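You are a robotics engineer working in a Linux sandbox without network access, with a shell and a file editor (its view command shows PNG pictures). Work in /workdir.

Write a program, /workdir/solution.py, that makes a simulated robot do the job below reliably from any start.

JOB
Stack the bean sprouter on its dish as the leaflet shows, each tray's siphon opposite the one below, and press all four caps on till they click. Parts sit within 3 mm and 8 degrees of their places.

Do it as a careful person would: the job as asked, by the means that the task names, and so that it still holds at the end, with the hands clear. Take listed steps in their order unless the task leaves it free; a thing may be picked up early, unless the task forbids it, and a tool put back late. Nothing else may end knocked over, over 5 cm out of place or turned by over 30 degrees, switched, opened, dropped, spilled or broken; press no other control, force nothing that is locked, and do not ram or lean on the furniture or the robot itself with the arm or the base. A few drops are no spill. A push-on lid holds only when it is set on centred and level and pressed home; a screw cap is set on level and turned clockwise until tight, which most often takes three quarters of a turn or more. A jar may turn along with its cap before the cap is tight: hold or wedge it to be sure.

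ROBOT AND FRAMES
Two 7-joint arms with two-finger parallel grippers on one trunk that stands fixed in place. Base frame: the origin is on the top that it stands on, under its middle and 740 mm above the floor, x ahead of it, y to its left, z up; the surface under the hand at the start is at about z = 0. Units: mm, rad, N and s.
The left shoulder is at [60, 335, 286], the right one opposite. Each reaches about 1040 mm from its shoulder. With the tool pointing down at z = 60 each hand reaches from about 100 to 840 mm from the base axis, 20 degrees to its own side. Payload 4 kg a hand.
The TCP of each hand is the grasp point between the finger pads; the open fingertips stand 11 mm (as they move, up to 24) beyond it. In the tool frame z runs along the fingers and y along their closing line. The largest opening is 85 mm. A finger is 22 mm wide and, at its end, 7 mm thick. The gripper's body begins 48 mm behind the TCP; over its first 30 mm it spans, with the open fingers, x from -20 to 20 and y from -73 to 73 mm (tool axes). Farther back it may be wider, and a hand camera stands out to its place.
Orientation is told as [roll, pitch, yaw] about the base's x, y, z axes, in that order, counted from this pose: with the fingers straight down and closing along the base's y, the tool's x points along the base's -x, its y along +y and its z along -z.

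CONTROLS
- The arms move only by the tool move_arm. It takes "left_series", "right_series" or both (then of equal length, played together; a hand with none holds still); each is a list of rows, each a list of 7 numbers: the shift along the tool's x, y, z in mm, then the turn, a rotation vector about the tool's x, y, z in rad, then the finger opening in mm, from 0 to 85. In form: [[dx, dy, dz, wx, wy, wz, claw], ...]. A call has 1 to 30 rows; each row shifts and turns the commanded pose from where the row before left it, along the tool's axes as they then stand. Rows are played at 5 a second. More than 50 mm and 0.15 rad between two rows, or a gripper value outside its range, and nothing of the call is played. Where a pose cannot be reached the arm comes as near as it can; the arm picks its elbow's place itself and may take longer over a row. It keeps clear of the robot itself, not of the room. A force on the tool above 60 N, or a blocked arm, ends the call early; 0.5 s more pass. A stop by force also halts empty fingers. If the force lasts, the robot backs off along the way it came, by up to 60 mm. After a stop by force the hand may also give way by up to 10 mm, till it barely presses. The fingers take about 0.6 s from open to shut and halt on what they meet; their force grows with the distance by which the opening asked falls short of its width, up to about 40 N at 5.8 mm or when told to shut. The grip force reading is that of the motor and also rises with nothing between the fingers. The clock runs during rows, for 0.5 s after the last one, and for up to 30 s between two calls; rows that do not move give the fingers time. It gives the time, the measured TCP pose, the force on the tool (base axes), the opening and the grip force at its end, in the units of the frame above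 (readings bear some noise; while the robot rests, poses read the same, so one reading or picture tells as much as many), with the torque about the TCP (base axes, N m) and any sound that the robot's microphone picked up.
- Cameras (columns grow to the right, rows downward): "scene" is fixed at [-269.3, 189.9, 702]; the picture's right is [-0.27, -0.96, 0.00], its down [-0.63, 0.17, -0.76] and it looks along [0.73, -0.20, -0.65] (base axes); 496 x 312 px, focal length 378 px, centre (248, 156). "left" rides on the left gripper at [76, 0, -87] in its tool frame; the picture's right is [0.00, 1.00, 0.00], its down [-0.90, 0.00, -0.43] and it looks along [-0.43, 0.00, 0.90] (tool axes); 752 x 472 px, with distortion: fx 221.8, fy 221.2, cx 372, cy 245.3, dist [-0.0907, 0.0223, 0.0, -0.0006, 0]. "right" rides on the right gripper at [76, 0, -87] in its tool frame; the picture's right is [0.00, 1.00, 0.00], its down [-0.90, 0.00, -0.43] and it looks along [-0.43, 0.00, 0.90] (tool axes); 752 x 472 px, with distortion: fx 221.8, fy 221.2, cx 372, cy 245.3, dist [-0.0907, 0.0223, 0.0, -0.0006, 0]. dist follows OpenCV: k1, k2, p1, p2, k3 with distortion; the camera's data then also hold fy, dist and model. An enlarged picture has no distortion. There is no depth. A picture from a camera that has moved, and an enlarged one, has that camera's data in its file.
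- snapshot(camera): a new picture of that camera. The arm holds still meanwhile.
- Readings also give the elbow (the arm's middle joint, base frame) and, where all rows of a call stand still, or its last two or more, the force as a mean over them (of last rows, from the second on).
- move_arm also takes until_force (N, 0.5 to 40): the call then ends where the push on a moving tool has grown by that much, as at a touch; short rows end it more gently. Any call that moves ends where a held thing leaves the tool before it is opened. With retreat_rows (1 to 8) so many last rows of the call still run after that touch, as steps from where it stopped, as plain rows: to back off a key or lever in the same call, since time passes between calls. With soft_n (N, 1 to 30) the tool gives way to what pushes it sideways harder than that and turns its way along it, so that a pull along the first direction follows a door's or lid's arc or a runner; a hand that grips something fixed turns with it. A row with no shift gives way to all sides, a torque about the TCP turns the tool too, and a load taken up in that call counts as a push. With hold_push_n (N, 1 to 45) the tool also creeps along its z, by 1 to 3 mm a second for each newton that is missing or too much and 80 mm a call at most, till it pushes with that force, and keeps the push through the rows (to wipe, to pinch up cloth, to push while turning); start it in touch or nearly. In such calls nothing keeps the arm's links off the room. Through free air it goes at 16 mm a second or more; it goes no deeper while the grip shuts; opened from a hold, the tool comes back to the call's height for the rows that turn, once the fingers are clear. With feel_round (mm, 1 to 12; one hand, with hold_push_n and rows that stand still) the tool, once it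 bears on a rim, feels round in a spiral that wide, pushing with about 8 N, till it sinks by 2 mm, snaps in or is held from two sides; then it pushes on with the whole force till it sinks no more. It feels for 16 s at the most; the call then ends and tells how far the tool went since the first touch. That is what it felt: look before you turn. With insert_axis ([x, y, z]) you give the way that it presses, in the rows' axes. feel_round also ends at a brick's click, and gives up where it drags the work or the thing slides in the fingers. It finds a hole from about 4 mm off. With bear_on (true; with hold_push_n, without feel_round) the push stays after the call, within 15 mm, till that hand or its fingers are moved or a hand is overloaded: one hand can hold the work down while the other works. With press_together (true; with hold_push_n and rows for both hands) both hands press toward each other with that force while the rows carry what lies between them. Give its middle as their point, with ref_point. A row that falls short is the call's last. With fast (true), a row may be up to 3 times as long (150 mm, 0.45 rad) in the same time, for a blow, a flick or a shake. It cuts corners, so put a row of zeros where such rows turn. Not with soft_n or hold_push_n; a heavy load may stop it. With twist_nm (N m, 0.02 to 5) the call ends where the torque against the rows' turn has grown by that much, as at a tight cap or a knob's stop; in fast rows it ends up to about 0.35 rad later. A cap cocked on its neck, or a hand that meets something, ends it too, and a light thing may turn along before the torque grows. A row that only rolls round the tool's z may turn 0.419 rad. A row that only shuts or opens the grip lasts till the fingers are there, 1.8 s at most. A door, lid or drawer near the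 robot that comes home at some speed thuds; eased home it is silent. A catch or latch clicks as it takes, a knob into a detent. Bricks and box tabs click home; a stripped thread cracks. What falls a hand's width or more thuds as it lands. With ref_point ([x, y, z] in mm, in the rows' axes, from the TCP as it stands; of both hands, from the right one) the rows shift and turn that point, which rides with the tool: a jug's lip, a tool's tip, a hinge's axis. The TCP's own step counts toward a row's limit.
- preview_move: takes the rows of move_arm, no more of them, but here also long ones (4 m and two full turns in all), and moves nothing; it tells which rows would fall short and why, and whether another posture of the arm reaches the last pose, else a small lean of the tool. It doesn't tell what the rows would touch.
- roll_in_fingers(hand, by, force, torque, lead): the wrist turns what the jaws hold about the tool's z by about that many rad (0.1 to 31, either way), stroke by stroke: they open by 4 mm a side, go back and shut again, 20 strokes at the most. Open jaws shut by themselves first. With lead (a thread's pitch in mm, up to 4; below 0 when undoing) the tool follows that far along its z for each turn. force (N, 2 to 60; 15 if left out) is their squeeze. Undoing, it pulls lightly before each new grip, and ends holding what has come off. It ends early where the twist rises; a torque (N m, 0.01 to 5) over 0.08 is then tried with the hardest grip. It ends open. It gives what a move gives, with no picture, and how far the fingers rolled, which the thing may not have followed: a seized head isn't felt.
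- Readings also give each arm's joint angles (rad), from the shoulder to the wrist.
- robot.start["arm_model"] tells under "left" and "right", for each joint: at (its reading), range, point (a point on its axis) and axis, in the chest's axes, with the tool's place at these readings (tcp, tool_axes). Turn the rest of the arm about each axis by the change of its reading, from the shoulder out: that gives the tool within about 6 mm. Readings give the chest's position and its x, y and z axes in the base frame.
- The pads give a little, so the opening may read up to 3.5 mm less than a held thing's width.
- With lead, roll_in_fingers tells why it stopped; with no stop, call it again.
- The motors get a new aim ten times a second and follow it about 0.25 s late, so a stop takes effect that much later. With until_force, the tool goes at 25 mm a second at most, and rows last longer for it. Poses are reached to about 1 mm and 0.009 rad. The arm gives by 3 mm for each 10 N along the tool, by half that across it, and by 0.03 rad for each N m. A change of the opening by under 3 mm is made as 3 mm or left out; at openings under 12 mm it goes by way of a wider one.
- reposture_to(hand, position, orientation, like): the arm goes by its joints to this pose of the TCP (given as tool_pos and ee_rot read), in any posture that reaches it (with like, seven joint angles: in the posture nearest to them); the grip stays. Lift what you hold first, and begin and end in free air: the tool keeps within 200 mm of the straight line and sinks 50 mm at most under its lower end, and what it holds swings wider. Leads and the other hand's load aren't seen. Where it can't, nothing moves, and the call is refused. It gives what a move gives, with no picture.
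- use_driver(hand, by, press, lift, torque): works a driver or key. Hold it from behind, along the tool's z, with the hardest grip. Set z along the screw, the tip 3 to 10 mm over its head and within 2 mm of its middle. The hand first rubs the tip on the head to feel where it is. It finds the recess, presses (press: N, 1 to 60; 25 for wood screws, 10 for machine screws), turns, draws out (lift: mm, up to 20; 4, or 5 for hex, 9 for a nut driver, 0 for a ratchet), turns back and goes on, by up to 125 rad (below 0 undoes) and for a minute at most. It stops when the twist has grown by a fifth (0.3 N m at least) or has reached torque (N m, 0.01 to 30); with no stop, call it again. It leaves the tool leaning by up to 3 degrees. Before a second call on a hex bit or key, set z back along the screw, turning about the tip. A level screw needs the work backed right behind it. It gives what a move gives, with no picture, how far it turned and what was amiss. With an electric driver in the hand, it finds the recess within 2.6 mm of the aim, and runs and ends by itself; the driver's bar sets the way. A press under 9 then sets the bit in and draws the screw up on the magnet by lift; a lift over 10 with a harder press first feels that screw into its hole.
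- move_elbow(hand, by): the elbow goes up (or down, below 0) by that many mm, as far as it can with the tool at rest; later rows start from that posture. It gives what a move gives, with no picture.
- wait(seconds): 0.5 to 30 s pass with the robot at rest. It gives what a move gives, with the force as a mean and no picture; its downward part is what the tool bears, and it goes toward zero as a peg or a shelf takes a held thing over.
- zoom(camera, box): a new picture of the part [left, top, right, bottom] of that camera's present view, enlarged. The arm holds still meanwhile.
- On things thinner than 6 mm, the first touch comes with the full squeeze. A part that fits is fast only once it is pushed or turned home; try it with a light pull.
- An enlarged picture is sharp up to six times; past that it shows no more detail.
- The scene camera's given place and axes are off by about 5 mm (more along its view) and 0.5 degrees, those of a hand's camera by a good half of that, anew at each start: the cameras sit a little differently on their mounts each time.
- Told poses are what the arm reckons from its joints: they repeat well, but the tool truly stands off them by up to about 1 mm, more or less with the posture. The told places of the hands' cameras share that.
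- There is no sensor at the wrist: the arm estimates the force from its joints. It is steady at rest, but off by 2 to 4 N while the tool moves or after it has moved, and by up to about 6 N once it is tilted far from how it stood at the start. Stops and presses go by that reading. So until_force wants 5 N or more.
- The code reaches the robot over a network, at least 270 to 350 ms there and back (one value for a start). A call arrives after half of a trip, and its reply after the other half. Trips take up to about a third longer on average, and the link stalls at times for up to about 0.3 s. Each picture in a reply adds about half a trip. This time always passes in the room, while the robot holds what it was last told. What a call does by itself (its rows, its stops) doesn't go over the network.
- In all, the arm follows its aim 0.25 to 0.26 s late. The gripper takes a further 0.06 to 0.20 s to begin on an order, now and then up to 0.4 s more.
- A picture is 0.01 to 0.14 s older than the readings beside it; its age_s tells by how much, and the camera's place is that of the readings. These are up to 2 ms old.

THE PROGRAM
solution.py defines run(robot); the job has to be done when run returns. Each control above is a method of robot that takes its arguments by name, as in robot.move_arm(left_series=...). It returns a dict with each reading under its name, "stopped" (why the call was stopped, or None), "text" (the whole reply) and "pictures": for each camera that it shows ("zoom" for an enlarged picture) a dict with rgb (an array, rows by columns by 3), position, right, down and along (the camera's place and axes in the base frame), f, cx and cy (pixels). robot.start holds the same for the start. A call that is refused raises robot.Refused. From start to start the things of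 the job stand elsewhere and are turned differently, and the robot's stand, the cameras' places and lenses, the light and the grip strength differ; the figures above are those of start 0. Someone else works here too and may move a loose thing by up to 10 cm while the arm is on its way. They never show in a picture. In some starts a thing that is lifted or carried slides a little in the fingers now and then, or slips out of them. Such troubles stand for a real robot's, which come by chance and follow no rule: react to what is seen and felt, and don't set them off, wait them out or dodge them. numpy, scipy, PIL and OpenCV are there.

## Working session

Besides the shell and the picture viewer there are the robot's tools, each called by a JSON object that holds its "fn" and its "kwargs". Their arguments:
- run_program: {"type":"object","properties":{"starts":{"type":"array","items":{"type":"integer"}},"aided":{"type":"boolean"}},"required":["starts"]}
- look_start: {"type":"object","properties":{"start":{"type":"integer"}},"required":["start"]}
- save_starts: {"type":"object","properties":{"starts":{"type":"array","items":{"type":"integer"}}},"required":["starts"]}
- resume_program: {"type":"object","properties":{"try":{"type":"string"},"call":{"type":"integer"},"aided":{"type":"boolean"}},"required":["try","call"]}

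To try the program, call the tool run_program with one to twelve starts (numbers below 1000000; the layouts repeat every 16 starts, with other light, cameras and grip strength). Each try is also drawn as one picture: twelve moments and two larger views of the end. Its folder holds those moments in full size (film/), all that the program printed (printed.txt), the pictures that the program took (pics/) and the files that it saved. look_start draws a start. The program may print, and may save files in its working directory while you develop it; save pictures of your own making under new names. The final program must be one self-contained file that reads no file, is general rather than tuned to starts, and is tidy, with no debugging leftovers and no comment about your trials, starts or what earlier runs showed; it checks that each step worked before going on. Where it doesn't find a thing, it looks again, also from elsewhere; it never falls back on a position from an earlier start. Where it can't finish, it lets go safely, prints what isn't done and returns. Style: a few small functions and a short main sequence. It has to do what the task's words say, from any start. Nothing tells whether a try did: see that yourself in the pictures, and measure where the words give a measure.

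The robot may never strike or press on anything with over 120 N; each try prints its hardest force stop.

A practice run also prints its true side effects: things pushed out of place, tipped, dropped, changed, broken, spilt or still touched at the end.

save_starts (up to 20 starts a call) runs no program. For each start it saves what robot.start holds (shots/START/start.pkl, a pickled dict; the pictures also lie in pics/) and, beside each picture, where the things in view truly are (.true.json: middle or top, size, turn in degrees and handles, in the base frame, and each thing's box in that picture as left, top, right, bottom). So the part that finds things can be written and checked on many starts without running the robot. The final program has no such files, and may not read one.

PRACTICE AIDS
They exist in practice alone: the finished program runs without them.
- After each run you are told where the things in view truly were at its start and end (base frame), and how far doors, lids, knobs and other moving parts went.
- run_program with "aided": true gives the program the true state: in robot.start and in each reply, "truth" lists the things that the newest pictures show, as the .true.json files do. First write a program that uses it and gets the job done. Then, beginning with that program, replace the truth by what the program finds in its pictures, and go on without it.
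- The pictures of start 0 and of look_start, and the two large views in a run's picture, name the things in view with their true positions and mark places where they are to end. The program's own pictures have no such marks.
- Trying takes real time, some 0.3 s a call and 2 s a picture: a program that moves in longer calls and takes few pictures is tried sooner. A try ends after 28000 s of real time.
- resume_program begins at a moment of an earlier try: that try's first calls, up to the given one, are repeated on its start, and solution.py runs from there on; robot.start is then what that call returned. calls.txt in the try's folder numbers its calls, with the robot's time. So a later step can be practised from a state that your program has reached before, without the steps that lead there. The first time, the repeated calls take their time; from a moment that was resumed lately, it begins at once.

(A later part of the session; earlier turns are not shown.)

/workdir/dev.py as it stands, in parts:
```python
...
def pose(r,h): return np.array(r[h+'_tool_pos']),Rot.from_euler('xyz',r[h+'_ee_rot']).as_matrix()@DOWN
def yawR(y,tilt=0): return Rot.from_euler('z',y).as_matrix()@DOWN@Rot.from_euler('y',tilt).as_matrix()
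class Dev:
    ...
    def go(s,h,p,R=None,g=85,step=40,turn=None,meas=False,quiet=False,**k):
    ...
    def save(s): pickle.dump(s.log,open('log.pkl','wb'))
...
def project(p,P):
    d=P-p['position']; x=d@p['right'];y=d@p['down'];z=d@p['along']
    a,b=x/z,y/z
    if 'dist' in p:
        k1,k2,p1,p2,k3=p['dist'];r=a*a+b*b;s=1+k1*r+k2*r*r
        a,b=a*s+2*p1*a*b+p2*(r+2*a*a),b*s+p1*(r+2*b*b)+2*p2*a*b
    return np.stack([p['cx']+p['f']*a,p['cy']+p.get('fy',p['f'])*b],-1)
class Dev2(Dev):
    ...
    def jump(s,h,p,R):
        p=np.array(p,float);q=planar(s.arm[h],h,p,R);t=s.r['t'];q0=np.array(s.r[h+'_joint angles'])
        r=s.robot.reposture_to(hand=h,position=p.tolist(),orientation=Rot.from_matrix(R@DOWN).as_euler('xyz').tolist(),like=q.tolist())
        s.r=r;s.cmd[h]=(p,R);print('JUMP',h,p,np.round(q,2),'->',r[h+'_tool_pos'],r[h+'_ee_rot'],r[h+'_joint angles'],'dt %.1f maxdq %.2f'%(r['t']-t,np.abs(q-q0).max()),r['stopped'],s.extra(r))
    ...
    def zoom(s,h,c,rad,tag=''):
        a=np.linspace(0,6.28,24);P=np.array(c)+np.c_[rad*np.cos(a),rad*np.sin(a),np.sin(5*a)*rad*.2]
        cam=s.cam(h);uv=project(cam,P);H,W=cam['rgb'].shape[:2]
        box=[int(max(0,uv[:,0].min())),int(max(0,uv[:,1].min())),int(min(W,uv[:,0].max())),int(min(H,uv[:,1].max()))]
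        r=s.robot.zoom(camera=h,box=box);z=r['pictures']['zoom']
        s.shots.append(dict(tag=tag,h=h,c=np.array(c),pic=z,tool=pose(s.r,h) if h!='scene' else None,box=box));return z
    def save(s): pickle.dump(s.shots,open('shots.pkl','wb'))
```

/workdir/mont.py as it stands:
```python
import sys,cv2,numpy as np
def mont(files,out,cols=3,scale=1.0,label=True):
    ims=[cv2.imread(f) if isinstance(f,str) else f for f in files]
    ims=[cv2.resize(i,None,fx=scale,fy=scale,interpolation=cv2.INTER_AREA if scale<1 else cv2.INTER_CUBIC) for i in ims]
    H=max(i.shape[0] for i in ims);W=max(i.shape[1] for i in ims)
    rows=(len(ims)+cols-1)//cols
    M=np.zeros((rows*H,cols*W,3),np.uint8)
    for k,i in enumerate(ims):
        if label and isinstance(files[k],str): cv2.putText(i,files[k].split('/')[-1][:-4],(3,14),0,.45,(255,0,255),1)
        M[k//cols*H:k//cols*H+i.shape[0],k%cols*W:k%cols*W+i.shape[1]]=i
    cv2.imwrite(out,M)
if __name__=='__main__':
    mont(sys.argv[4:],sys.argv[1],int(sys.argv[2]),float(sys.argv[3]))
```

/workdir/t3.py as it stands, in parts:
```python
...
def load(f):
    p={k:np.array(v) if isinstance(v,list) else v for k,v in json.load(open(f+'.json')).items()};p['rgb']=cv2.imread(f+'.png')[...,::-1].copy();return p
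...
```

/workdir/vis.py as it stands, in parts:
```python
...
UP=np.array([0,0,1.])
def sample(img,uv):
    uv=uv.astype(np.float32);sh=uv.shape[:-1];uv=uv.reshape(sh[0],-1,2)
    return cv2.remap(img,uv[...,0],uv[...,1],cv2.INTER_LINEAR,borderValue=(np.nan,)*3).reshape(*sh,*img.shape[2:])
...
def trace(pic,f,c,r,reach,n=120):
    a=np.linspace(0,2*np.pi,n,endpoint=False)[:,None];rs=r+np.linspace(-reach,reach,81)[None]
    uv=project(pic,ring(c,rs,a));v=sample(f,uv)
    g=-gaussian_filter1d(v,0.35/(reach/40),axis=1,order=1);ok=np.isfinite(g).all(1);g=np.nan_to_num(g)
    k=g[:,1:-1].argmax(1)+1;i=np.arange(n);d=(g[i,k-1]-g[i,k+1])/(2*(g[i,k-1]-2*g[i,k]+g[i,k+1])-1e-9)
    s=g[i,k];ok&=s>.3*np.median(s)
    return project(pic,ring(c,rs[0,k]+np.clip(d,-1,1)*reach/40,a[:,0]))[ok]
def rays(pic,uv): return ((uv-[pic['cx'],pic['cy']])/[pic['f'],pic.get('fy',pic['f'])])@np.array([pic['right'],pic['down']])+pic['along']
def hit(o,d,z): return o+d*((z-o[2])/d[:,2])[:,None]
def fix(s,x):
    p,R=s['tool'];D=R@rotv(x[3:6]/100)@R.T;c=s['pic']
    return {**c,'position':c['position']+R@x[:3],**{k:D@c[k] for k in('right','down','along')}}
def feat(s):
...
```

{"fn": "run_program", "kwargs": {"starts": [16,17,18,19,20,21,22,23], "aided": true}}

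```text
start 16: the program ran to its end; ended at 27 s after 12 calls; force stops 0; side effects: none; picture: runs/010_start16/film.png
truly, at the start (base frame, mm): drip dish middle [511.0, -67.0, 18.0], turned -102.0 degrees; sprouting tray middle [310.0, 173.0, 23.0], turned -155.0 degrees; sprouting tray middle [234.0, -140.0, 23.0], turned 18.0 degrees; sprouting tray middle [743.0, -140.0, 23.0], turned 155.0 degrees; sprouter lid middle [629.0, 161.0, 19.0], turned 144.0 degrees; siphon cap middle [142.0, 93.0, 11.0], turned 18.0 degrees; siphon cap middle [127.0, 10.0, 11.0], turned -93.0 degrees; siphon cap middle [931.0, -61.0, 11.0], turned 0.0 degrees; vent cap middle [908.0, -197.0, 9.0], turned -25.0 degrees; leaflet middle [478.0, -324.0, 133.0], turned 180.0 degrees
truly, at the end (base frame, mm): drip dish middle [511.0, -67.0, 18.0], turned -102.0 degrees; sprouting tray middle [310.0, 173.0, 23.0], turned -155.0 degrees; sprouting tray middle [234.0, -140.0, 23.0], turned 18.0 degrees; sprouting tray middle [743.0, -140.0, 23.0], turned 155.0 degrees; sprouter lid middle [629.0, 161.0, 19.0], turned 144.0 degrees; siphon cap middle [142.0, 93.0, 11.0], turned 18.0 degrees; siphon cap middle [127.0, 10.0, 11.0], turned -93.0 degrees; siphon cap middle [931.0, -61.0, 11.0], turned 0.0 degrees; vent cap middle [908.0, -197.0, 9.0], turned -25.0 degrees; leaflet middle [478.0, -324.0, 133.0], turned 180.0 degrees
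JUMP right [ 430. -230.  400.] [ 0.26  0.16  0.    1.38 -0.    1.6   1.31] -> [429.6, -229.7, 399.4] [-0.002, 0.002, -1.571] [0.239, 0.166, -0.026, 1.379, 0.002, 1.597, 1.307] dt 6.3 maxdq 1.40 None []
JUMP right [ 400. -270.  400.] [ 0.17  0.07  0.    1.48 -0.    1.58 -0.17] -> [400.1, -269.9, 400.0] [-0.002, 0.0, -3.138] [0.271, 0.072, 0.112, 1.487, -0.009, 1.583, -0.155] dt 6.0 maxdq 1.48 None []
JUMP left [430. 230. 400.] [0.26 0.16 0.   1.38 0.   1.6  1.31] -> [430.6, 230.3, 399.9] [0.002, 0.0, 1.572] [0.202, 0.169, -0.072, 1.374, 0.012, 1.6, 1.297] dt 5.3 maxdq 1.28 None []
JUMP left [400. 270. 400.] [ 0.17  0.07  0.    1.48  0.    1.58 -0.17] -> [399.5, 270.0, 400.0] [0.002, 0.0, -3.142] [0.234, 0.07, 0.072, 1.487, -0.007, 1.583, -0.162] dt 5.9 maxdq 1.47 None []

start 17: the program ran to its end; ended at 27 s after 12 calls; force stops 0; side effects: none; picture: runs/010_start17/film.png
truly, at the start (base frame, mm): drip dish middle [481.0, 45.0, 18.0], turned 166.0 degrees; sprouting tray middle [725.0, -84.0, 23.0], turned -69.0 degrees; sprouting tray middle [765.0, 224.0, 23.0], turned -87.0 degrees; sprouting tray middle [76.0, 155.0, 23.0], turned -76.0 degrees; sprouter lid middle [238.0, -131.0, 19.0], turned -6.0 degrees; siphon cap middle [873.0, -150.0, 11.0], turned -87.0 degrees; siphon cap middle [886.0, 76.0, 11.0], turned -83.0 degrees; siphon cap middle [320.0, 60.0, 11.0], turned 37.0 degrees; vent cap middle [84.0, -186.0, 9.0], turned 12.0 degrees; leaflet middle [414.0, 301.0, 133.0], turned 0.0 degrees
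truly, at the end (base frame, mm): drip dish middle [481.0, 45.0, 18.0], turned 166.0 degrees; sprouting tray middle [725.0, -84.0, 23.0], turned -69.0 degrees; sprouting tray middle [765.0, 224.0, 23.0], turned -87.0 degrees; sprouting tray middle [76.0, 155.0, 23.0], turned -76.0 degrees; sprouter lid middle [238.0, -131.0, 19.0], turned -6.0 degrees; siphon cap middle [873.0, -150.0, 11.0], turned -87.0 degrees; siphon cap middle [886.0, 76.0, 11.0], turned -83.0 degrees; siphon cap middle [320.0, 60.0, 11.0], turned 37.0 degrees; vent cap middle [84.0, -186.0, 9.0], turned 12.0 degrees; leaflet middle [414.0, 301.0, 133.0], turned 0.0 degrees
JUMP left [430. 230. 400.] [ 0.26  0.16  0.    1.38 -0.    1.6   1.31] -> [430.3, 229.8, 399.7] [0.0, -0.003, 1.567] [0.194, 0.169, -0.087, 1.375, 0.019, 1.599, 1.293] dt 6.5 maxdq 1.48 None []
JUMP left [400. 270. 400.] [ 0.17  0.07  0.    1.48 -0.    1.58 -0.17] -> [399.9, 270.1, 400.0] [0.0, 0.003, -3.142] [0.225, 0.07, 0.059, 1.489, -0.003, 1.581, -0.166] dt 5.9 maxdq 1.46 None []
JUMP right [ 430. -230.  400.] [ 0.26  0.16  0.    1.38 -0.    1.6   1.31] -> [430.4, -229.9, 399.8] [0.0, -0.002, -1.567] [0.202, 0.169, -0.073, 1.375, 0.014, 1.599, 1.3] dt 4.9 maxdq 1.17 None []
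JUMP right [ 400. -270.  400.] [ 0.17  0.07  0.    1.48 -0.    1.58 -0.17] -> [400.4, -270.1, 400.1] [-0.002, -0.001, 3.142] [0.234, 0.073, 0.073, 1.484, -0.007, 1.587, -0.162] dt 5.9 maxdq 1.47 None []

start 18: the program ran to its end; ended at 27 s after 12 calls; force stops 0; side effects: none; picture: runs/010_start18/film.png
truly, at the start (base frame, mm): drip dish middle [497.0, 65.0, 18.0], turned 72.0 degrees; sprouting tray middle [194.0, 88.0, 23.0], turned 89.0 degrees; sprouting tray middle [200.0, -150.0, 23.0], turned 4.0 degrees; sprouting tray middle [729.0, -128.0, 23.0], turned 170.0 degrees; sprouter lid middle [728.0, 186.0, 19.0], turned 148.0 degrees; siphon cap middle [404.0, -160.0, 11.0], turned 4.0 degrees; siphon cap middle [446.0, -148.0, 11.0], turned 80.0 degrees; siphon cap middle [771.0, 45.0, 11.0], turned -65.0 degrees; vent cap middle [854.0, -80.0, 9.0], turned 122.0 degrees; leaflet middle [478.0, -335.0, 133.0], turned -180.0 degrees
truly, at the end (base frame, mm): drip dish middle [497.0, 65.0, 18.0], turned 72.0 degrees; sprouting tray middle [194.0, 88.0, 23.0], turned 89.0 degrees; sprouting tray middle [200.0, -150.0, 23.0], turned 4.0 degrees; sprouting tray middle [729.0, -128.0, 23.0], turned 170.0 degrees; sprouter lid middle [728.0, 186.0, 19.0], turned 148.0 degrees; siphon cap middle [404.0, -160.0, 11.0], turned 4.0 degrees; siphon cap middle [446.0, -148.0, 11.0], turned 80.0 degrees; siphon cap middle [771.0, 45.0, 11.0], turned -65.0 degrees; vent cap middle [854.0, -80.0, 9.0], turned 122.0 degrees; leaflet middle [478.0, -335.0, 133.0], turned -180.0 degrees
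JUMP right [ 430. -230.  400.] [ 0.26  0.16  0.    1.38 -0.    1.6   1.31] -> [430.7, -230.0, 400.1] [-0.002, -0.002, -1.571] [0.225, 0.169, -0.044, 1.375, 0.007, 1.6, 1.302] dt 6.1 maxdq 1.40 None []
JUMP right [ 400. -270.  400.] [ 0.17  0.07  0.    1.48 -0.    1.58 -0.17] -> [400.1, -270.0, 399.8] [-0.004, -0.002, 3.14] [0.257, 0.073, 0.098, 1.485, -0.01, 1.585, -0.161] dt 5.8 maxdq 1.47 None []
JUMP left [430. 230. 400.] [0.26 0.17 0.   1.38 0.   1.6  1.31] -> [429.5, 229.9, 399.8] [0.002, 0.0, 1.571] [0.25, 0.166, -0.014, 1.379, 0.002, 1.599, 1.307] dt 5.1 maxdq 1.20 None []
JUMP left [400. 270. 400.] [ 0.17  0.07  0.    1.48  0.    1.58 -0.17] -> [399.9, 269.9, 400.0] [0.0, 0.003, -3.14] [0.283, 0.068, 0.122, 1.491, -0.007, 1.58, -0.162] dt 5.8 maxdq 1.48 None []

start 19: the program ran to its end; ended at 26 s after 12 calls; force stops 0; side effects: none; picture: runs/010_start19/film.png
truly, at the start (base frame, mm): drip dish middle [204.0, 150.0, 18.0], turned -177.0 degrees; sprouting tray middle [187.0, -48.0, 23.0], turned -64.0 degrees; sprouting tray middle [417.0, -329.0, 23.0], turned -105.0 degrees; sprouting tray middle [500.0, 462.0, 23.0], turned 101.0 degrees; sprouter lid middle [257.0, 359.0, 19.0], turned -94.0 degrees; siphon cap middle [312.0, 40.0, 11.0], turned -92.0 degrees; siphon cap middle [236.0, -226.0, 11.0], turned -141.0 degrees; siphon cap middle [240.0, 539.0, 11.0], turned 171.0 degrees; vent cap middle [320.0, 516.0, 9.0], turned -170.0 degrees; leaflet middle [551.0, 88.0, 133.0], turned -80.0 degrees
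truly, at the end (base frame, mm): drip dish middle [204.0, 150.0, 18.0], turned -177.0 degrees; sprouting tray middle [187.0, -48.0, 23.0], turned -64.0 degrees; sprouting tray middle [417.0, -329.0, 23.0], turned -105.0 degrees; sprouting tray middle [500.0, 462.0, 23.0], turned 101.0 degrees; sprouter lid middle [257.0, 359.0, 19.0], turned -94.0 degrees; siphon cap middle [312.0, 40.0, 11.0], turned -92.0 degrees; siphon cap middle [236.0, -226.0, 11.0], turned -141.0 degrees; siphon cap middle [240.0, 539.0, 11.0], turned 171.0 degrees; vent cap middle [320.0, 516.0, 9.0], turned -170.0 degrees; leaflet middle [551.0, 88.0, 133.0], turned -80.0 degrees
JUMP left [430. 230. 400.] [ 0.26  0.16  0.    1.38  0.    1.6  -1.83] -> [430.5, 229.8, 399.6] [0.0, 0.002, -1.574] [0.3, 0.164, 0.047, 1.381, -0.005, 1.597, -1.82] dt 4.3 maxdq 0.80 None []
JUMP left [400. 270. 400.] [ 0.17  0.07  0.    1.48  0.    1.58 -0.17] -> [400.7, 269.9, 399.3] [0.002, -0.001, 3.141] [0.131, 0.077, -0.042, 1.482, 0.002, 1.583, -0.173] dt 7.1 maxdq 1.65 None []
JUMP right [ 430. -230.  400.] [ 0.26  0.17  0.    1.38 -0.    1.6   1.31] -> [429.9, -229.9, 400.0] [-0.003, 0.002, -1.569] [0.246, 0.168, -0.016, 1.375, 0.0, 1.6, 1.311] dt 4.5 maxdq 1.02 None []
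JUMP right [ 400. -270.  400.] [ 0.17  0.07  0.    1.48 -0.    1.58 -0.17] -> [400.3, -270.0, 400.0] [-0.004, 0.0, -3.138] [0.279, 0.07, 0.122, 1.489, -0.012, 1.583, -0.154] dt 5.7 maxdq 1.48 None []

start 20: the program ran to its end; ended at 26 s after 12 calls; force stops 0; side effects: none; picture: runs/010_start20/film.png
truly, at the start (base frame, mm): drip dish middle [349.0, 95.0, 18.0], turned -105.0 degrees; sprouting tray middle [260.0, -230.0, 23.0], turned -145.0 degrees; sprouting tray middle [578.0, -296.0, 23.0], turned 79.0 degrees; sprouting tray middle [532.0, 368.0, 23.0], turned -22.0 degrees; sprouter lid middle [320.0, 289.0, 19.0], turned -94.0 degrees; siphon cap middle [237.0, -375.0, 11.0], turned -39.0 degrees; siphon cap middle [413.0, -127.0, 11.0], turned -121.0 degrees; siphon cap middle [313.0, 508.0, 11.0], turned 117.0 degrees; vent cap middle [222.0, 406.0, 9.0], turned -169.0 degrees; leaflet middle [643.0, 31.0, 133.0], turned -94.0 degrees
truly, at the end (base frame, mm): drip dish middle [349.0, 95.0, 18.0], turned -105.0 degrees; sprouting tray middle [260.0, -230.0, 23.0], turned -145.0 degrees; sprouting tray middle [578.0, -296.0, 23.0], turned 79.0 degrees; sprouting tray middle [532.0, 368.0, 23.0], turned -22.0 degrees; sprouter lid middle [320.0, 289.0, 19.0], turned -94.0 degrees; siphon cap middle [237.0, -375.0, 11.0], turned -39.0 degrees; siphon cap middle [413.0, -127.0, 11.0], turned -121.0 degrees; siphon cap middle [313.0, 508.0, 11.0], turned 117.0 degrees; vent cap middle [222.0, 406.0, 9.0], turned -169.0 degrees
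JUMP left [430. 230. 400.] [ 0.26  0.16  0.    1.38 -0.    1.6   1.31] -> [429.9, 229.9, 400.2] [0.004, -0.001, 1.573] [0.246, 0.168, -0.019, 1.375, 0.003, 1.602, 1.306] dt 6.4 maxdq 1.77 None []
JUMP left [400. 270. 400.] [ 0.17  0.07  0.    1.49 -0.    1.58 -0.17] -> [400.0, 269.8, 399.9] [0.002, 0.002, 3.138] [0.278, 0.07, 0.119, 1.489, -0.01, 1.581, -0.155] dt 5.8 maxdq 1.48 None []
JUMP right [ 430. -230.  400.] [0.26 0.16 0.   1.38 0.   1.6  1.31] -> [430.2, -229.9, 399.8] [-0.004, 0.0, -1.571] [0.211, 0.169, -0.061, 1.374, 0.009, 1.602, 1.299] dt 4.7 maxdq 1.12 None []
JUMP right [ 400. -270.  400.] [ 0.17  0.07  0.    1.48  0.    1.58 -0.17] -> [400.4, -269.9, 400.3] [-0.004, 0.0, -3.142] [0.243, 0.072, 0.084, 1.485, -0.01, 1.583, -0.161] dt 5.8 maxdq 1.47 None []

start 21: the program ran to its end; ended at 26 s after 12 calls; force stops 0; side effects: none; picture: runs/010_start21/film.png
truly, at the start (base frame, mm): drip dish middle [228.0, 90.0, 18.0], turned -85.0 degrees; sprouting tray middle [141.0, -153.0, 23.0], turned -142.0 degrees; sprouting tray middle [447.0, -198.0, 23.0], turned -90.0 degrees; sprouting tray middle [499.0, 402.0, 23.0], turned -89.0 degrees; sprouter lid middle [207.0, 279.0, 19.0], turned -86.0 degrees; siphon cap middle [217.0, -342.0, 11.0], turned 164.0 degrees; siphon cap middle [352.0, -408.0, 11.0], turned 80.0 degrees; siphon cap middle [438.0, 193.0, 11.0], turned 97.0 degrees; vent cap middle [252.0, 413.0, 9.0], turned 120.0 degrees; leaflet middle [679.0, 25.0, 133.0], turned -89.0 degrees
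truly, at the end (base frame, mm): drip dish middle [228.0, 90.0, 18.0], turned -85.0 degrees; sprouting tray middle [141.0, -153.0, 23.0], turned -142.0 degrees; sprouting tray middle [447.0, -198.0, 23.0], turned -90.0 degrees; sprouting tray middle [499.0, 402.0, 23.0], turned -89.0 degrees; sprouter lid middle [207.0, 279.0, 19.0], turned -86.0 degrees; siphon cap middle [217.0, -342.0, 11.0], turned 164.0 degrees; siphon cap middle [352.0, -408.0, 11.0], turned 80.0 degrees; siphon cap middle [438.0, 193.0, 11.0], turned 97.0 degrees; vent cap middle [252.0, 413.0, 9.0], turned 120.0 degrees
JUMP left [430. 230. 400.] [0.26 0.16 0.   1.38 0.   1.6  1.31] -> [429.9, 230.1, 400.2] [0.002, -0.002, 1.571] [0.25, 0.166, -0.016, 1.377, 0.003, 1.6, 1.307] dt 6.0 maxdq 1.32 None []
JUMP left [400. 270. 400.] [ 0.17  0.07  0.    1.48  0.    1.58 -0.17] -> [400.0, 270.4, 399.9] [0.002, 0.002, 3.136] [0.279, 0.068, 0.122, 1.491, -0.01, 1.581, -0.154] dt 5.8 maxdq 1.48 None []
JUMP right [ 430. -230.  400.] [ 0.26  0.16  0.    1.38 -0.    1.6   1.31] -> [430.1, -230.0, 399.8] [0.002, 0.0, -1.571] [0.246, 0.164, -0.017, 1.379, 0.003, 1.597, 1.307] dt 4.8 maxdq 1.11 None []
JUMP right [ 400. -270.  400.] [ 0.17  0.07  0.    1.48 -0.    1.58 -0.17] -> [399.9, -269.7, 399.2] [-0.003, 0.0, 3.142] [0.276, 0.07, 0.119, 1.491, -0.012, 1.581, -0.157] dt 5.9 maxdq 1.48 None []

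start 22: the program ran to its end; ended at 25 s after 12 calls; force stops 0; side effects: none; picture: runs/010_start22/film.png
truly, at the start (base frame, mm): drip dish middle [186.0, -87.0, 18.0], turned 62.0 degrees; sprouting tray middle [238.0, -295.0, 23.0], turned -85.0 degrees; sprouting tray middle [581.0, -454.0, 23.0], turned 79.0 degrees; sprouting tray middle [471.0, 271.0, 23.0], turned -49.0 degrees; sprouter lid middle [273.0, 159.0, 19.0], turned -93.0 degrees; siphon cap middle [303.0, -489.0, 11.0], turned 15.0 degrees; siphon cap middle [359.0, -171.0, 11.0], turned -123.0 degrees; siphon cap middle [106.0, 72.0, 11.0], turned 21.0 degrees; vent cap middle [288.0, 351.0, 9.0], turned -1.0 degrees; leaflet middle [576.0, -130.0, 133.0], turned -93.0 degrees
truly, at the end (base frame, mm): drip dish middle [186.0, -87.0, 18.0], turned 62.0 degrees; sprouting tray middle [238.0, -295.0, 23.0], turned -85.0 degrees; sprouting tray middle [581.0, -454.0, 23.0], turned 79.0 degrees; sprouting tray middle [471.0, 271.0, 23.0], turned -49.0 degrees; sprouter lid middle [273.0, 159.0, 19.0], turned -93.0 degrees; siphon cap middle [303.0, -489.0, 11.0], turned 15.0 degrees; siphon cap middle [359.0, -171.0, 11.0], turned -123.0 degrees; siphon cap middle [106.0, 72.0, 11.0], turned 21.0 degrees; vent cap middle [288.0, 351.0, 9.0], turned -1.0 degrees; leaflet middle [576.0, -130.0, 133.0], turned -93.0 degrees
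JUMP right [ 430. -230.  400.] [0.26 0.16 0.   1.38 0.   1.6  1.31] -> [430.4, -229.5, 399.9] [0.002, -0.002, -1.574] [0.227, 0.166, -0.045, 1.377, 0.01, 1.597, 1.295] dt 5.5 maxdq 1.36 None []
JUMP right [ 400. -270.  400.] [ 0.17  0.07  0.    1.48  0.    1.58 -0.17] -> [399.8, -270.1, 399.8] [-0.005, 0.002, -3.14] [0.255, 0.07, 0.096, 1.491, -0.01, 1.58, -0.157] dt 5.8 maxdq 1.47 None []
JUMP left [430. 230. 400.] [ 0.26  0.16  0.    1.38 -0.    1.6   1.31] -> [430.3, 230.3, 399.8] [-0.002, -0.002, 1.569] [0.241, 0.166, -0.024, 1.379, 0.007, 1.597, 1.306] dt 4.7 maxdq 1.13 None []
JUMP left [400. 270. 400.] [ 0.17  0.07  0.    1.49 -0.    1.58 -0.17] -> [400.1, 269.8, 400.1] [-0.002, -0.001, -3.14] [0.274, 0.072, 0.112, 1.485, -0.007, 1.585, -0.164] dt 5.8 maxdq 1.48 None []

start 23: the program ran to its end; ended at 26 s after 12 calls; force stops 0; side effects: none; picture: runs/010_start23/film.png
truly, at the start (base frame, mm): drip dish middle [451.0, -57.0, 18.0], turned 93.0 degrees; sprouting tray middle [260.0, 237.0, 23.0], turned 64.0 degrees; sprouting tray middle [232.0, -87.0, 23.0], turned -162.0 degrees; sprouting tray middle [863.0, -217.0, 23.0], turned -162.0 degrees; sprouter lid middle [655.0, 147.0, 19.0], turned -174.0 degrees; siphon cap middle [-20.0, 107.0, 11.0], turned 161.0 degrees; siphon cap middle [102.0, 31.0, 11.0], turned -55.0 degrees; siphon cap middle [950.0, 74.0, 11.0], turned -122.0 degrees; vent cap middle [674.0, -32.0, 9.0], turned 113.0 degrees; leaflet middle [460.0, -323.0, 133.0], turned 178.0 degrees
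truly, at the end (base frame, mm): drip dish middle [451.0, -57.0, 18.0], turned 93.0 degrees; sprouting tray middle [260.0, 237.0, 23.0], turned 64.0 degrees; sprouting tray middle [232.0, -87.0, 23.0], turned -162.0 degrees; sprouting tray middle [863.0, -217.0, 23.0], turned -162.0 degrees; sprouter lid middle [655.0, 147.0, 19.0], turned -174.0 degrees; siphon cap middle [-20.0, 107.0, 11.0], turned 161.0 degrees; siphon cap middle [102.0, 31.0, 11.0], turned -55.0 degrees; vent cap middle [674.0, -32.0, 9.0], turned 113.0 degrees; leaflet middle [460.0, -323.0, 133.0], turned 178.0 degrees
JUMP right [ 430. -230.  400.] [0.26 0.16 0.   1.38 0.   1.6  1.31] -> [429.7, -230.3, 399.8] [-0.002, -0.002, -1.569] [0.208, 0.168, -0.066, 1.377, 0.012, 1.599, 1.3] dt 5.6 maxdq 1.24 None []
JUMP right [ 400. -270.  400.] [ 0.17  0.07  0.    1.48  0.    1.58 -0.17] -> [399.6, -269.7, 400.1] [0.0, -0.002, -3.14] [0.239, 0.073, 0.077, 1.485, -0.007, 1.587, -0.162] dt 5.8 maxdq 1.47 None []
JUMP left [430. 230. 400.] [ 0.26  0.16  0.    1.38 -0.    1.6   1.31] -> [429.9, 230.4, 399.7] [0.003, -0.002, 1.566] [0.218, 0.169, -0.052, 1.375, 0.009, 1.6, 1.307] dt 5.1 maxdq 1.28 None []
JUMP left [400. 270. 400.] [ 0.17  0.07  0.    1.48 -0.    1.58 -0.17] -> [399.8, 270.3, 399.4] [0.0, -0.002, -3.14] [0.25, 0.072, 0.091, 1.487, -0.007, 1.585, -0.162] dt 5.7 maxdq 1.48 None []
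```

```bash
cd /workdir; cat dev.py > solution.py; cat >> solution.py <<'E'
Z=lambda z:np.array([0,0,z])
def run(robot):
    import sys;sys.stdout=open('log.txt','w')
    D=Dev2(robot);snaps=[];T=[]
    def snap(h,tag):
        r=robot.snapshot(camera=h);snaps.append(dict(h=h,tag=tag,pic=r['pictures'][h],tool=pose(D.r,h)))
        for t in r['truth']:
            if not any(o['name']==t['name'] and o['centre']==t['centre'] for o in T): T.append(t)
    for h in('left','right'):
        p=D.cmd[h][0];D.go(h,[p[0],p[1],400],quiet=True)
    for h in('left','right'): snap(h,'up')
    order=('left','right') if abs(D.cmd['left'][0][1])>abs(D.cmd['right'][0][1]) else ('right','left')
    for h in order:
        s=1 if h=='left' else -1
        side=np.sign(D.r[h+'_joint angles'][6])
        D.jump(h,[430,230*s,400],yawR(side*s*np.pi/2));snap(h,'side')
        D.jump(h,[400,270*s,400],yawR(np.pi));snap(h,'park')
    pickle.dump((snaps,T),open('snaps.pkl','wb'))
    for t in T:
        c=np.array([*t['centre'][:2],0]);h='left' if c[1]>0 else 'right';d=c[:2]-[60,335*np.sign(c[1])]
        if t['name']=='leaflet' or not 300<np.hypot(*d)<600 or abs(c[1])>300: continue
        az=np.arctan2(d[1],d[0])+np.pi;top=t['size'][2]
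        D.jump(h,c+Z(250),yawR(az))
        for y in((-1.5,0,1.5) if t['name'] in('sprouter lid','vent cap') else (0,)):
            D.jump(h,c+Z(top+90),yawR(az+y));D.zoom(h,c+Z(top),t['size'][0]/2+15,t['name']);D.shots[-1]['truth']=t
            if t['name']=='sprouter lid': D.zoom(h,c+Z(top),30,'knob');D.shots[-1]['truth']=t
        D.jump(h,c+Z(300),yawR(az));D.jump(h,[400,270*np.sign(c[1]),400],yawR(np.pi))
    D.save();sys.stdout.flush()
E
```

```text
(no output)
```

{"fn": "run_program", "kwargs": {"starts": [24,25,26,27,28,29,30,31], "aided": true}}

```text
start 24: the program ran to its end; ended at 64 s after 32 calls; force stops 0; side effects: none; picture: runs/011_start24/film.png
truly, at the start (base frame, mm): drip dish middle [416.0, 67.0, 18.0], turned -171.0 degrees; sprouting tray middle [357.0, -208.0, 23.0], turned -70.0 degrees; sprouting tray middle [566.0, -293.0, 23.0], turned -88.0 degrees; sprouting tray middle [566.0, 404.0, 23.0], turned 78.0 degrees; sprouter lid middle [298.0, 274.0, 19.0], turned -83.0 degrees; siphon cap middle [458.0, -335.0, 11.0], turned -14.0 degrees; siphon cap middle [356.0, -435.0, 11.0], turned 112.0 degrees; siphon cap middle [505.0, 208.0, 11.0], turned 170.0 degrees; vent cap middle [442.0, 528.0, 9.0], turned -36.0 degrees; leaflet middle [674.0, 28.0, 133.0], turned -90.0 degrees
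truly, at the end (base frame, mm): drip dish middle [416.0, 67.0, 18.0], turned -171.0 degrees; sprouting tray middle [357.0, -208.0, 23.0], turned -70.0 degrees; sprouting tray middle [566.0, -293.0, 23.0], turned -88.0 degrees; sprouting tray middle [566.0, 404.0, 23.0], turned 78.0 degrees; sprouter lid middle [298.0, 274.0, 19.0], turned -83.0 degrees; siphon cap middle [458.0, -335.0, 11.0], turned -14.0 degrees; siphon cap middle [356.0, -435.0, 11.0], turned 112.0 degrees; siphon cap middle [505.0, 208.0, 11.0], turned 170.0 degrees; vent cap middle [442.0, 528.0, 9.0], turned -36.0 degrees

start 25: the program ran to its end; ended at 52 s after 27 calls; force stops 0; side effects: none; picture: runs/011_start25/film.png
truly, at the start (base frame, mm): drip dish middle [450.0, 52.0, 18.0], turned -120.0 degrees; sprouting tray middle [126.0, -176.0, 23.0], turned -111.0 degrees; sprouting tray middle [473.0, -247.0, 23.0], turned 107.0 degrees; sprouting tray middle [490.0, 293.0, 23.0], turned -115.0 degrees; sprouter lid middle [213.0, 189.0, 19.0], turned -130.0 degrees; siphon cap middle [377.0, -368.0, 11.0], turned 24.0 degrees; siphon cap middle [607.0, -376.0, 11.0], turned 39.0 degrees; siphon cap middle [474.0, 527.0, 11.0], turned -148.0 degrees; vent cap middle [515.0, 447.0, 9.0], turned 112.0 degrees; leaflet middle [674.0, 28.0, 133.0], turned -90.0 degrees
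truly, at the end (base frame, mm): drip dish middle [450.0, 52.0, 18.0], turned -120.0 degrees; sprouting tray middle [126.0, -176.0, 23.0], turned -111.0 degrees; sprouting tray middle [473.0, -247.0, 23.0], turned 107.0 degrees; sprouting tray middle [490.0, 293.0, 23.0], turned -115.0 degrees; sprouter lid middle [213.0, 189.0, 19.0], turned -130.0 degrees; siphon cap middle [377.0, -368.0, 11.0], turned 24.0 degrees; siphon cap middle [607.0, -376.0, 11.0], turned 39.0 degrees; siphon cap middle [474.0, 527.0, 11.0], turned -148.0 degrees; vent cap middle [515.0, 447.0, 9.0], turned 112.0 degrees

start 26: the program ran to its end; ended at 48 s after 22 calls; force stops 0; side effects: none; picture: runs/011_start26/film.png
truly, at the start (base frame, mm): drip dish middle [453.0, 6.0, 18.0], turned 0.0 degrees; sprouting tray middle [649.0, -106.0, 23.0], turned -86.0 degrees; sprouting tray middle [676.0, 115.0, 23.0], turned 79.0 degrees; sprouting tray middle [257.0, 140.0, 23.0], turned -25.0 degrees; sprouter lid middle [145.0, -101.0, 19.0], turned 13.0 degrees; siphon cap middle [759.0, -61.0, 11.0], turned -177.0 degrees; siphon cap middle [884.0, 194.0, 11.0], turned -141.0 degrees; siphon cap middle [286.0, -69.0, 11.0], turned 119.0 degrees; vent cap middle [43.0, 121.0, 9.0], turned 57.0 degrees; leaflet middle [527.0, 332.0, 133.0], turned 0.0 degrees
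truly, at the end (base frame, mm): drip dish middle [453.0, 6.0, 18.0], turned 0.0 degrees; sprouting tray middle [649.0, -106.0, 23.0], turned -86.0 degrees; sprouting tray middle [676.0, 115.0, 23.0], turned 79.0 degrees; sprouting tray middle [257.0, 140.0, 23.0], turned -25.0 degrees; sprouter lid middle [145.0, -101.0, 19.0], turned 13.0 degrees; siphon cap middle [759.0, -61.0, 11.0], turned -177.0 degrees; siphon cap middle [884.0, 194.0, 11.0], turned -141.0 degrees; siphon cap middle [286.0, -69.0, 11.0], turned 119.0 degrees; vent cap middle [43.0, 121.0, 9.0], turned 57.0 degrees; leaflet middle [527.0, 332.0, 133.0], turned 0.0 degrees

start 27: the program ran to its end; ended at 53 s after 27 calls; force stops 0; side effects: none; picture: runs/011_start27/film.png
truly, at the start (base frame, mm): drip dish middle [217.0, 103.0, 18.0], turned 113.0 degrees; sprouting tray middle [254.0, -285.0, 23.0], turned 154.0 degrees; sprouting tray middle [447.0, 37.0, 23.0], turned 18.0 degrees; sprouting tray middle [278.0, 338.0, 23.0], turned -82.0 degrees; sprouter lid middle [406.0, 539.0, 19.0], turned 1.0 degrees; siphon cap middle [527.0, -287.0, 11.0], turned -63.0 degrees; siphon cap middle [266.0, -106.0, 11.0], turned 1.0 degrees; siphon cap middle [496.0, 373.0, 11.0], turned -162.0 degrees; vent cap middle [271.0, 550.0, 9.0], turned 83.0 degrees; leaflet middle [682.0, 125.0, 133.0], turned -90.0 degrees
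truly, at the end (base frame, mm): drip dish middle [217.0, 103.0, 18.0], turned 113.0 degrees; sprouting tray middle [254.0, -285.0, 23.0], turned 154.0 degrees; sprouting tray middle [447.0, 37.0, 23.0], turned 18.0 degrees; sprouting tray middle [278.0, 338.0, 23.0], turned -82.0 degrees; sprouter lid middle [406.0, 539.0, 19.0], turned 1.0 degrees; siphon cap middle [527.0, -287.0, 11.0], turned -63.0 degrees; siphon cap middle [266.0, -106.0, 11.0], turned 1.0 degrees; siphon cap middle [496.0, 373.0, 11.0], turned -162.0 degrees; vent cap middle [271.0, 550.0, 9.0], turned 83.0 degrees; leaflet middle [682.0, 125.0, 133.0], turned -90.0 degrees

start 28: the program ran to its end; ended at 77 s after 34 calls; force stops 0; side effects: none; picture: runs/011_start28/film.png
truly, at the start (base frame, mm): drip dish middle [484.0, -98.0, 18.0], turned 3.0 degrees; sprouting tray middle [977.0, -59.0, 23.0], turned 85.0 degrees; sprouting tray middle [712.0, -52.0, 23.0], turned 95.0 degrees; sprouting tray middle [257.0, 140.0, 23.0], turned -25.0 degrees; sprouter lid middle [251.0, -44.0, 19.0], turned 4.0 degrees; siphon cap middle [1000.0, 156.0, 11.0], turned 12.0 degrees; siphon cap middle [547.0, 147.0, 11.0], turned -11.0 degrees; siphon cap middle [121.0, 79.0, 11.0], turned 99.0 degrees; vent cap middle [186.0, -162.0, 9.0], turned -122.0 degrees; leaflet middle [573.0, 310.0, 133.0], turned 6.0 degrees
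truly, at the end (base frame, mm): drip dish middle [484.0, -98.0, 18.0], turned 3.0 degrees; sprouting tray middle [977.0, -59.0, 23.0], turned 85.0 degrees; sprouting tray middle [712.0, -52.0, 23.0], turned 95.0 degrees; sprouting tray middle [257.0, 140.0, 23.0], turned -25.0 degrees; sprouter lid middle [251.0, -44.0, 19.0], turned 4.0 degrees; siphon cap middle [1000.0, 156.0, 11.0], turned 12.0 degrees; siphon cap middle [547.0, 147.0, 11.0], turned -11.0 degrees; siphon cap middle [121.0, 79.0, 11.0], turned 99.0 degrees; vent cap middle [186.0, -162.0, 9.0], turned -122.0 degrees; leaflet middle [573.0, 310.0, 133.0], turned 6.0 degrees

start 29: the program ran to its end; ended at 70 s after 32 calls; force stops 0; side effects: none; picture: runs/011_start29/film.png
truly, at the start (base frame, mm): drip dish middle [211.0, 33.0, 18.0], turned -116.0 degrees; sprouting tray middle [249.0, -206.0, 23.0], turned 9.0 degrees; sprouting tray middle [579.0, -349.0, 23.0], turned -18.0 degrees; sprouting tray middle [471.0, 95.0, 23.0], turned -165.0 degrees; sprouter lid middle [324.0, 322.0, 19.0], turned 110.0 degrees; siphon cap middle [429.0, -144.0, 11.0], turned 63.0 degrees; siphon cap middle [207.0, -318.0, 11.0], turned 172.0 degrees; siphon cap middle [352.0, 128.0, 11.0], turned -19.0 degrees; vent cap middle [203.0, 461.0, 9.0], turned -167.0 degrees; leaflet middle [676.0, 3.0, 133.0], turned -90.0 degrees
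truly, at the end (base frame, mm): drip dish middle [211.0, 33.0, 18.0], turned -116.0 degrees; sprouting tray middle [249.0, -206.0, 23.0], turned 9.0 degrees; sprouting tray middle [579.0, -349.0, 23.0], turned -18.0 degrees; sprouting tray middle [471.0, 95.0, 23.0], turned -165.0 degrees; sprouter lid middle [324.0, 322.0, 19.0], turned 110.0 degrees; siphon cap middle [429.0, -144.0, 11.0], turned 63.0 degrees; siphon cap middle [207.0, -318.0, 11.0], turned 172.0 degrees; siphon cap middle [352.0, 128.0, 11.0], turned -19.0 degrees; vent cap middle [203.0, 461.0, 9.0], turned -167.0 degrees

start 30: the program ran to its end; ended at 71 s after 32 calls; force stops 0; side effects: none; picture: runs/011_start30/film.png
truly, at the start (base frame, mm): drip dish middle [447.0, 87.0, 18.0], turned -174.0 degrees; sprouting tray middle [542.0, -161.0, 23.0], turned 166.0 degrees; sprouting tray middle [701.0, 71.0, 23.0], turned -175.0 degrees; sprouting tray middle [245.0, 69.0, 23.0], turned -83.0 degrees; sprouter lid middle [302.0, -219.0, 19.0], turned 37.0 degrees; siphon cap middle [864.0, -107.0, 11.0], turned 50.0 degrees; siphon cap middle [863.0, 148.0, 11.0], turned -26.0 degrees; siphon cap middle [86.0, 5.0, 11.0], turned -68.0 degrees; vent cap middle [106.0, -61.0, 9.0], turned 67.0 degrees; leaflet middle [536.0, 323.0, 133.0], turned -2.0 degrees
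truly, at the end (base frame, mm): drip dish middle [447.0, 87.0, 18.0], turned -174.0 degrees; sprouting tray middle [542.0, -161.0, 23.0], turned 166.0 degrees; sprouting tray middle [701.0, 71.0, 23.0], turned -175.0 degrees; sprouting tray middle [245.0, 69.0, 23.0], turned -83.0 degrees; sprouter lid middle [302.0, -219.0, 19.0], turned 37.0 degrees; siphon cap middle [863.0, 148.0, 11.0], turned -26.0 degrees; siphon cap middle [86.0, 5.0, 11.0], turned -68.0 degrees; vent cap middle [106.0, -61.0, 9.0], turned 67.0 degrees; leaflet middle [536.0, 323.0, 133.0], turned -2.0 degrees

start 31: the program ran to its end; ended at 60 s after 27 calls; force stops 0; side effects: none; picture: runs/011_start31/film.png
truly, at the start (base frame, mm): drip dish middle [505.0, 1.0, 18.0], turned -175.0 degrees; sprouting tray middle [729.0, -99.0, 23.0], turned -62.0 degrees; sprouting tray middle [915.0, 228.0, 23.0], turned 96.0 degrees; sprouting tray middle [210.0, 88.0, 23.0], turned 11.0 degrees; sprouter lid middle [293.0, -172.0, 19.0], turned -105.0 degrees; siphon cap middle [905.0, 11.0, 11.0], turned 97.0 degrees; siphon cap middle [608.0, 130.0, 11.0], turned 104.0 degrees; siphon cap middle [120.0, -33.0, 11.0], turned -115.0 degrees; vent cap middle [89.0, -124.0, 9.0], turned 157.0 degrees; leaflet middle [570.0, 287.0, 133.0], turned -1.0 degrees
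truly, at the end (base frame, mm): drip dish middle [505.0, 1.0, 18.0], turned -175.0 degrees; sprouting tray middle [729.0, -99.0, 23.0], turned -62.0 degrees; sprouting tray middle [915.0, 228.0, 23.0], turned 96.0 degrees; sprouting tray middle [210.0, 88.0, 23.0], turned 11.0 degrees; sprouter lid middle [293.0, -172.0, 19.0], turned -105.0 degrees; siphon cap middle [905.0, 11.0, 11.0], turned 97.0 degrees; siphon cap middle [608.0, 130.0, 11.0], turned 104.0 degrees; siphon cap middle [120.0, -33.0, 11.0], turned -115.0 degrees; vent cap middle [89.0, -124.0, 9.0], turned 157.0 degrees; leaflet middle [570.0, 287.0, 133.0], turned -1.0 degrees
```

```bash
cd /workdir; python3 - <<'E'
import pickle,glob
from mont import mont
out=[]
for f in [glob.glob(f'runs/*_start{i}/snaps.pkl')[0] for i in (16,19,23,28)]:
    out+=[s['pic']['rgb'][...,::-1].copy() for s in pickle.load(open(f,'rb'))[0][2:]]
mont(out,'pics/m.png',4,.64)
E
```

```text
(no output)
```

View /workdir/pics/m.png

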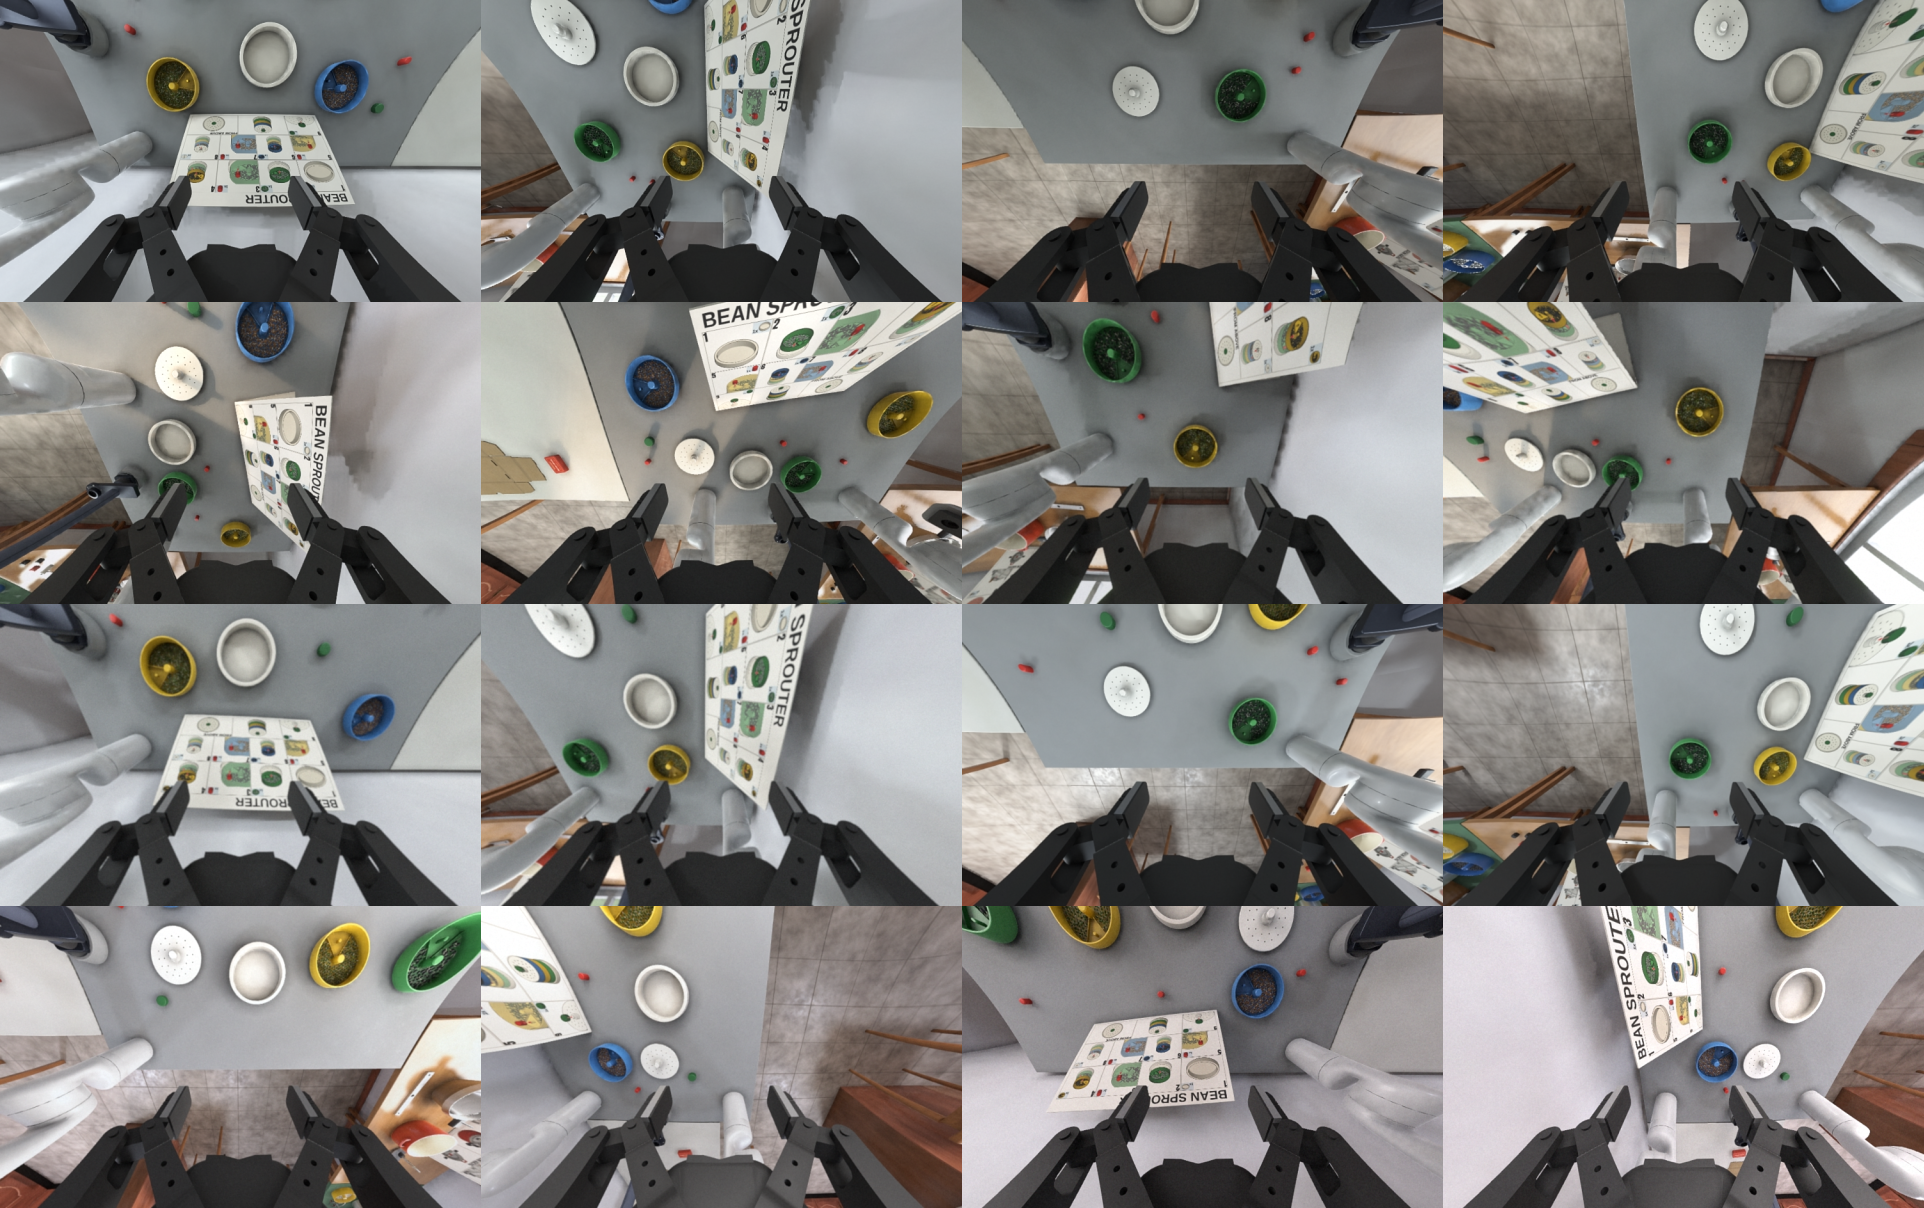

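```bash
cd /workdir; cat > t4.py <<'E'
from vis import *
import glob,json
from mont import mont
np.set_printoptions(precision=2,suppress=True,linewidth=200)
A=[]
for f in sorted(glob.glob('runs/011_*/shots.pkl')): A+=[dict(s,run=f[9:16]) for s in pickle.load(open(f,'rb'))]
pick=[s for s in A if s['tag']=='sprouting tray'][:8]+[s for s in A if s['tag']=='knob'][::4][:3]+[s for s in A if s['tag']=='sprouter lid'][:2]+[s for s in A if s['tag']=='vent cap'][:2]
def load(f):
    p={k:np.array(v) if isinstance(v,list) else v for k,v in json.load(open(f+'.json')).items()};p['rgb']=cv2.imread(f+'.png')[...,::-1].copy();return p
p=[s for s in pickle.load(open('runs/010_start16/snaps.pkl','rb'))[0]][2]['pic']
U,V=np.meshgrid(np.arange(-220,220,440/752),np.arange(276,0,-276/472))
P=np.array([478,-324,0])+U[...,None]*[-1,0,0]+(V*.535-97)[...,None]*[0,-1,0]+V[...,None]*UP
im=sample(p['rgb'][...,::-1].copy(),project(p,P))
for u in range(-200,201,50): cv2.putText(im,str(u),(int((u+220)/440*752),12),0,.5,(255,0,255));cv2.line(im,(int((u+220)/440*752),0),(int((u+220)/440*752),472),(255,0,255))
for z in range(0,276,50): cv2.putText(im,str(z),(0,int((276-z)/276*472)),0,.5,(255,0,255));cv2.line(im,(0,int((276-z)/276*472)),(752,int((276-z)/276*472)),(255,0,255))
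mont([s['pic']['rgb'][...,::-1].copy() for s in pick]+[im],'pics/m.png',4,.64)
# lid + vent geometry
for run in sorted({s['run'] for s in A}):
  L=[s for s in A if s['run']==run and s['tag']=='sprouter lid'];K=[s for s in A if s['run']==run and s['tag']=='knob']
  if not L: continue
  x=np.zeros(6);res=[]
  for T,y0 in((L,[*L[0]['c'][:2],10,73]),(K,[*L[0]['c'][:2],38,8])):
    y=np.array(y0,float);off=np.zeros(2)
    for it in range(4):
        X=lambda y:np.r_[y[4:6],0,0,0,0]
        if it==0:y=np.r_[y,off if T is L else res[0][4:6]]
        E=[trace(fix(s,X(y)),s['pic']['rgb'].astype(np.float32).mean(2),y[:3],y[3],(6 if it==0 else 2.2) if T is L else 2.2,60) for s in T]
        y=least_squares(lambda w:np.r_[np.concatenate([np.linalg.norm(hit(fix(s,X(w))['position'],rays(fix(s,X(w)),e),w[2])-w[:3],axis=1)-w[3] for s,e in zip(T,E)]),(w[4:]-y[4:])*(0 if T is L else 10),(w[2]-10)*(5 if T is L else 0)],y,loss='cauchy',f_scale=.2).x
    res.append(y);print(run,y)
E
python3 t4.py
```

```text
start28 [251.   -43.56  10.    72.19  -0.55  -0.37]
start28 [251.37 -44.02  38.67   8.22  -0.55  -0.55]
```

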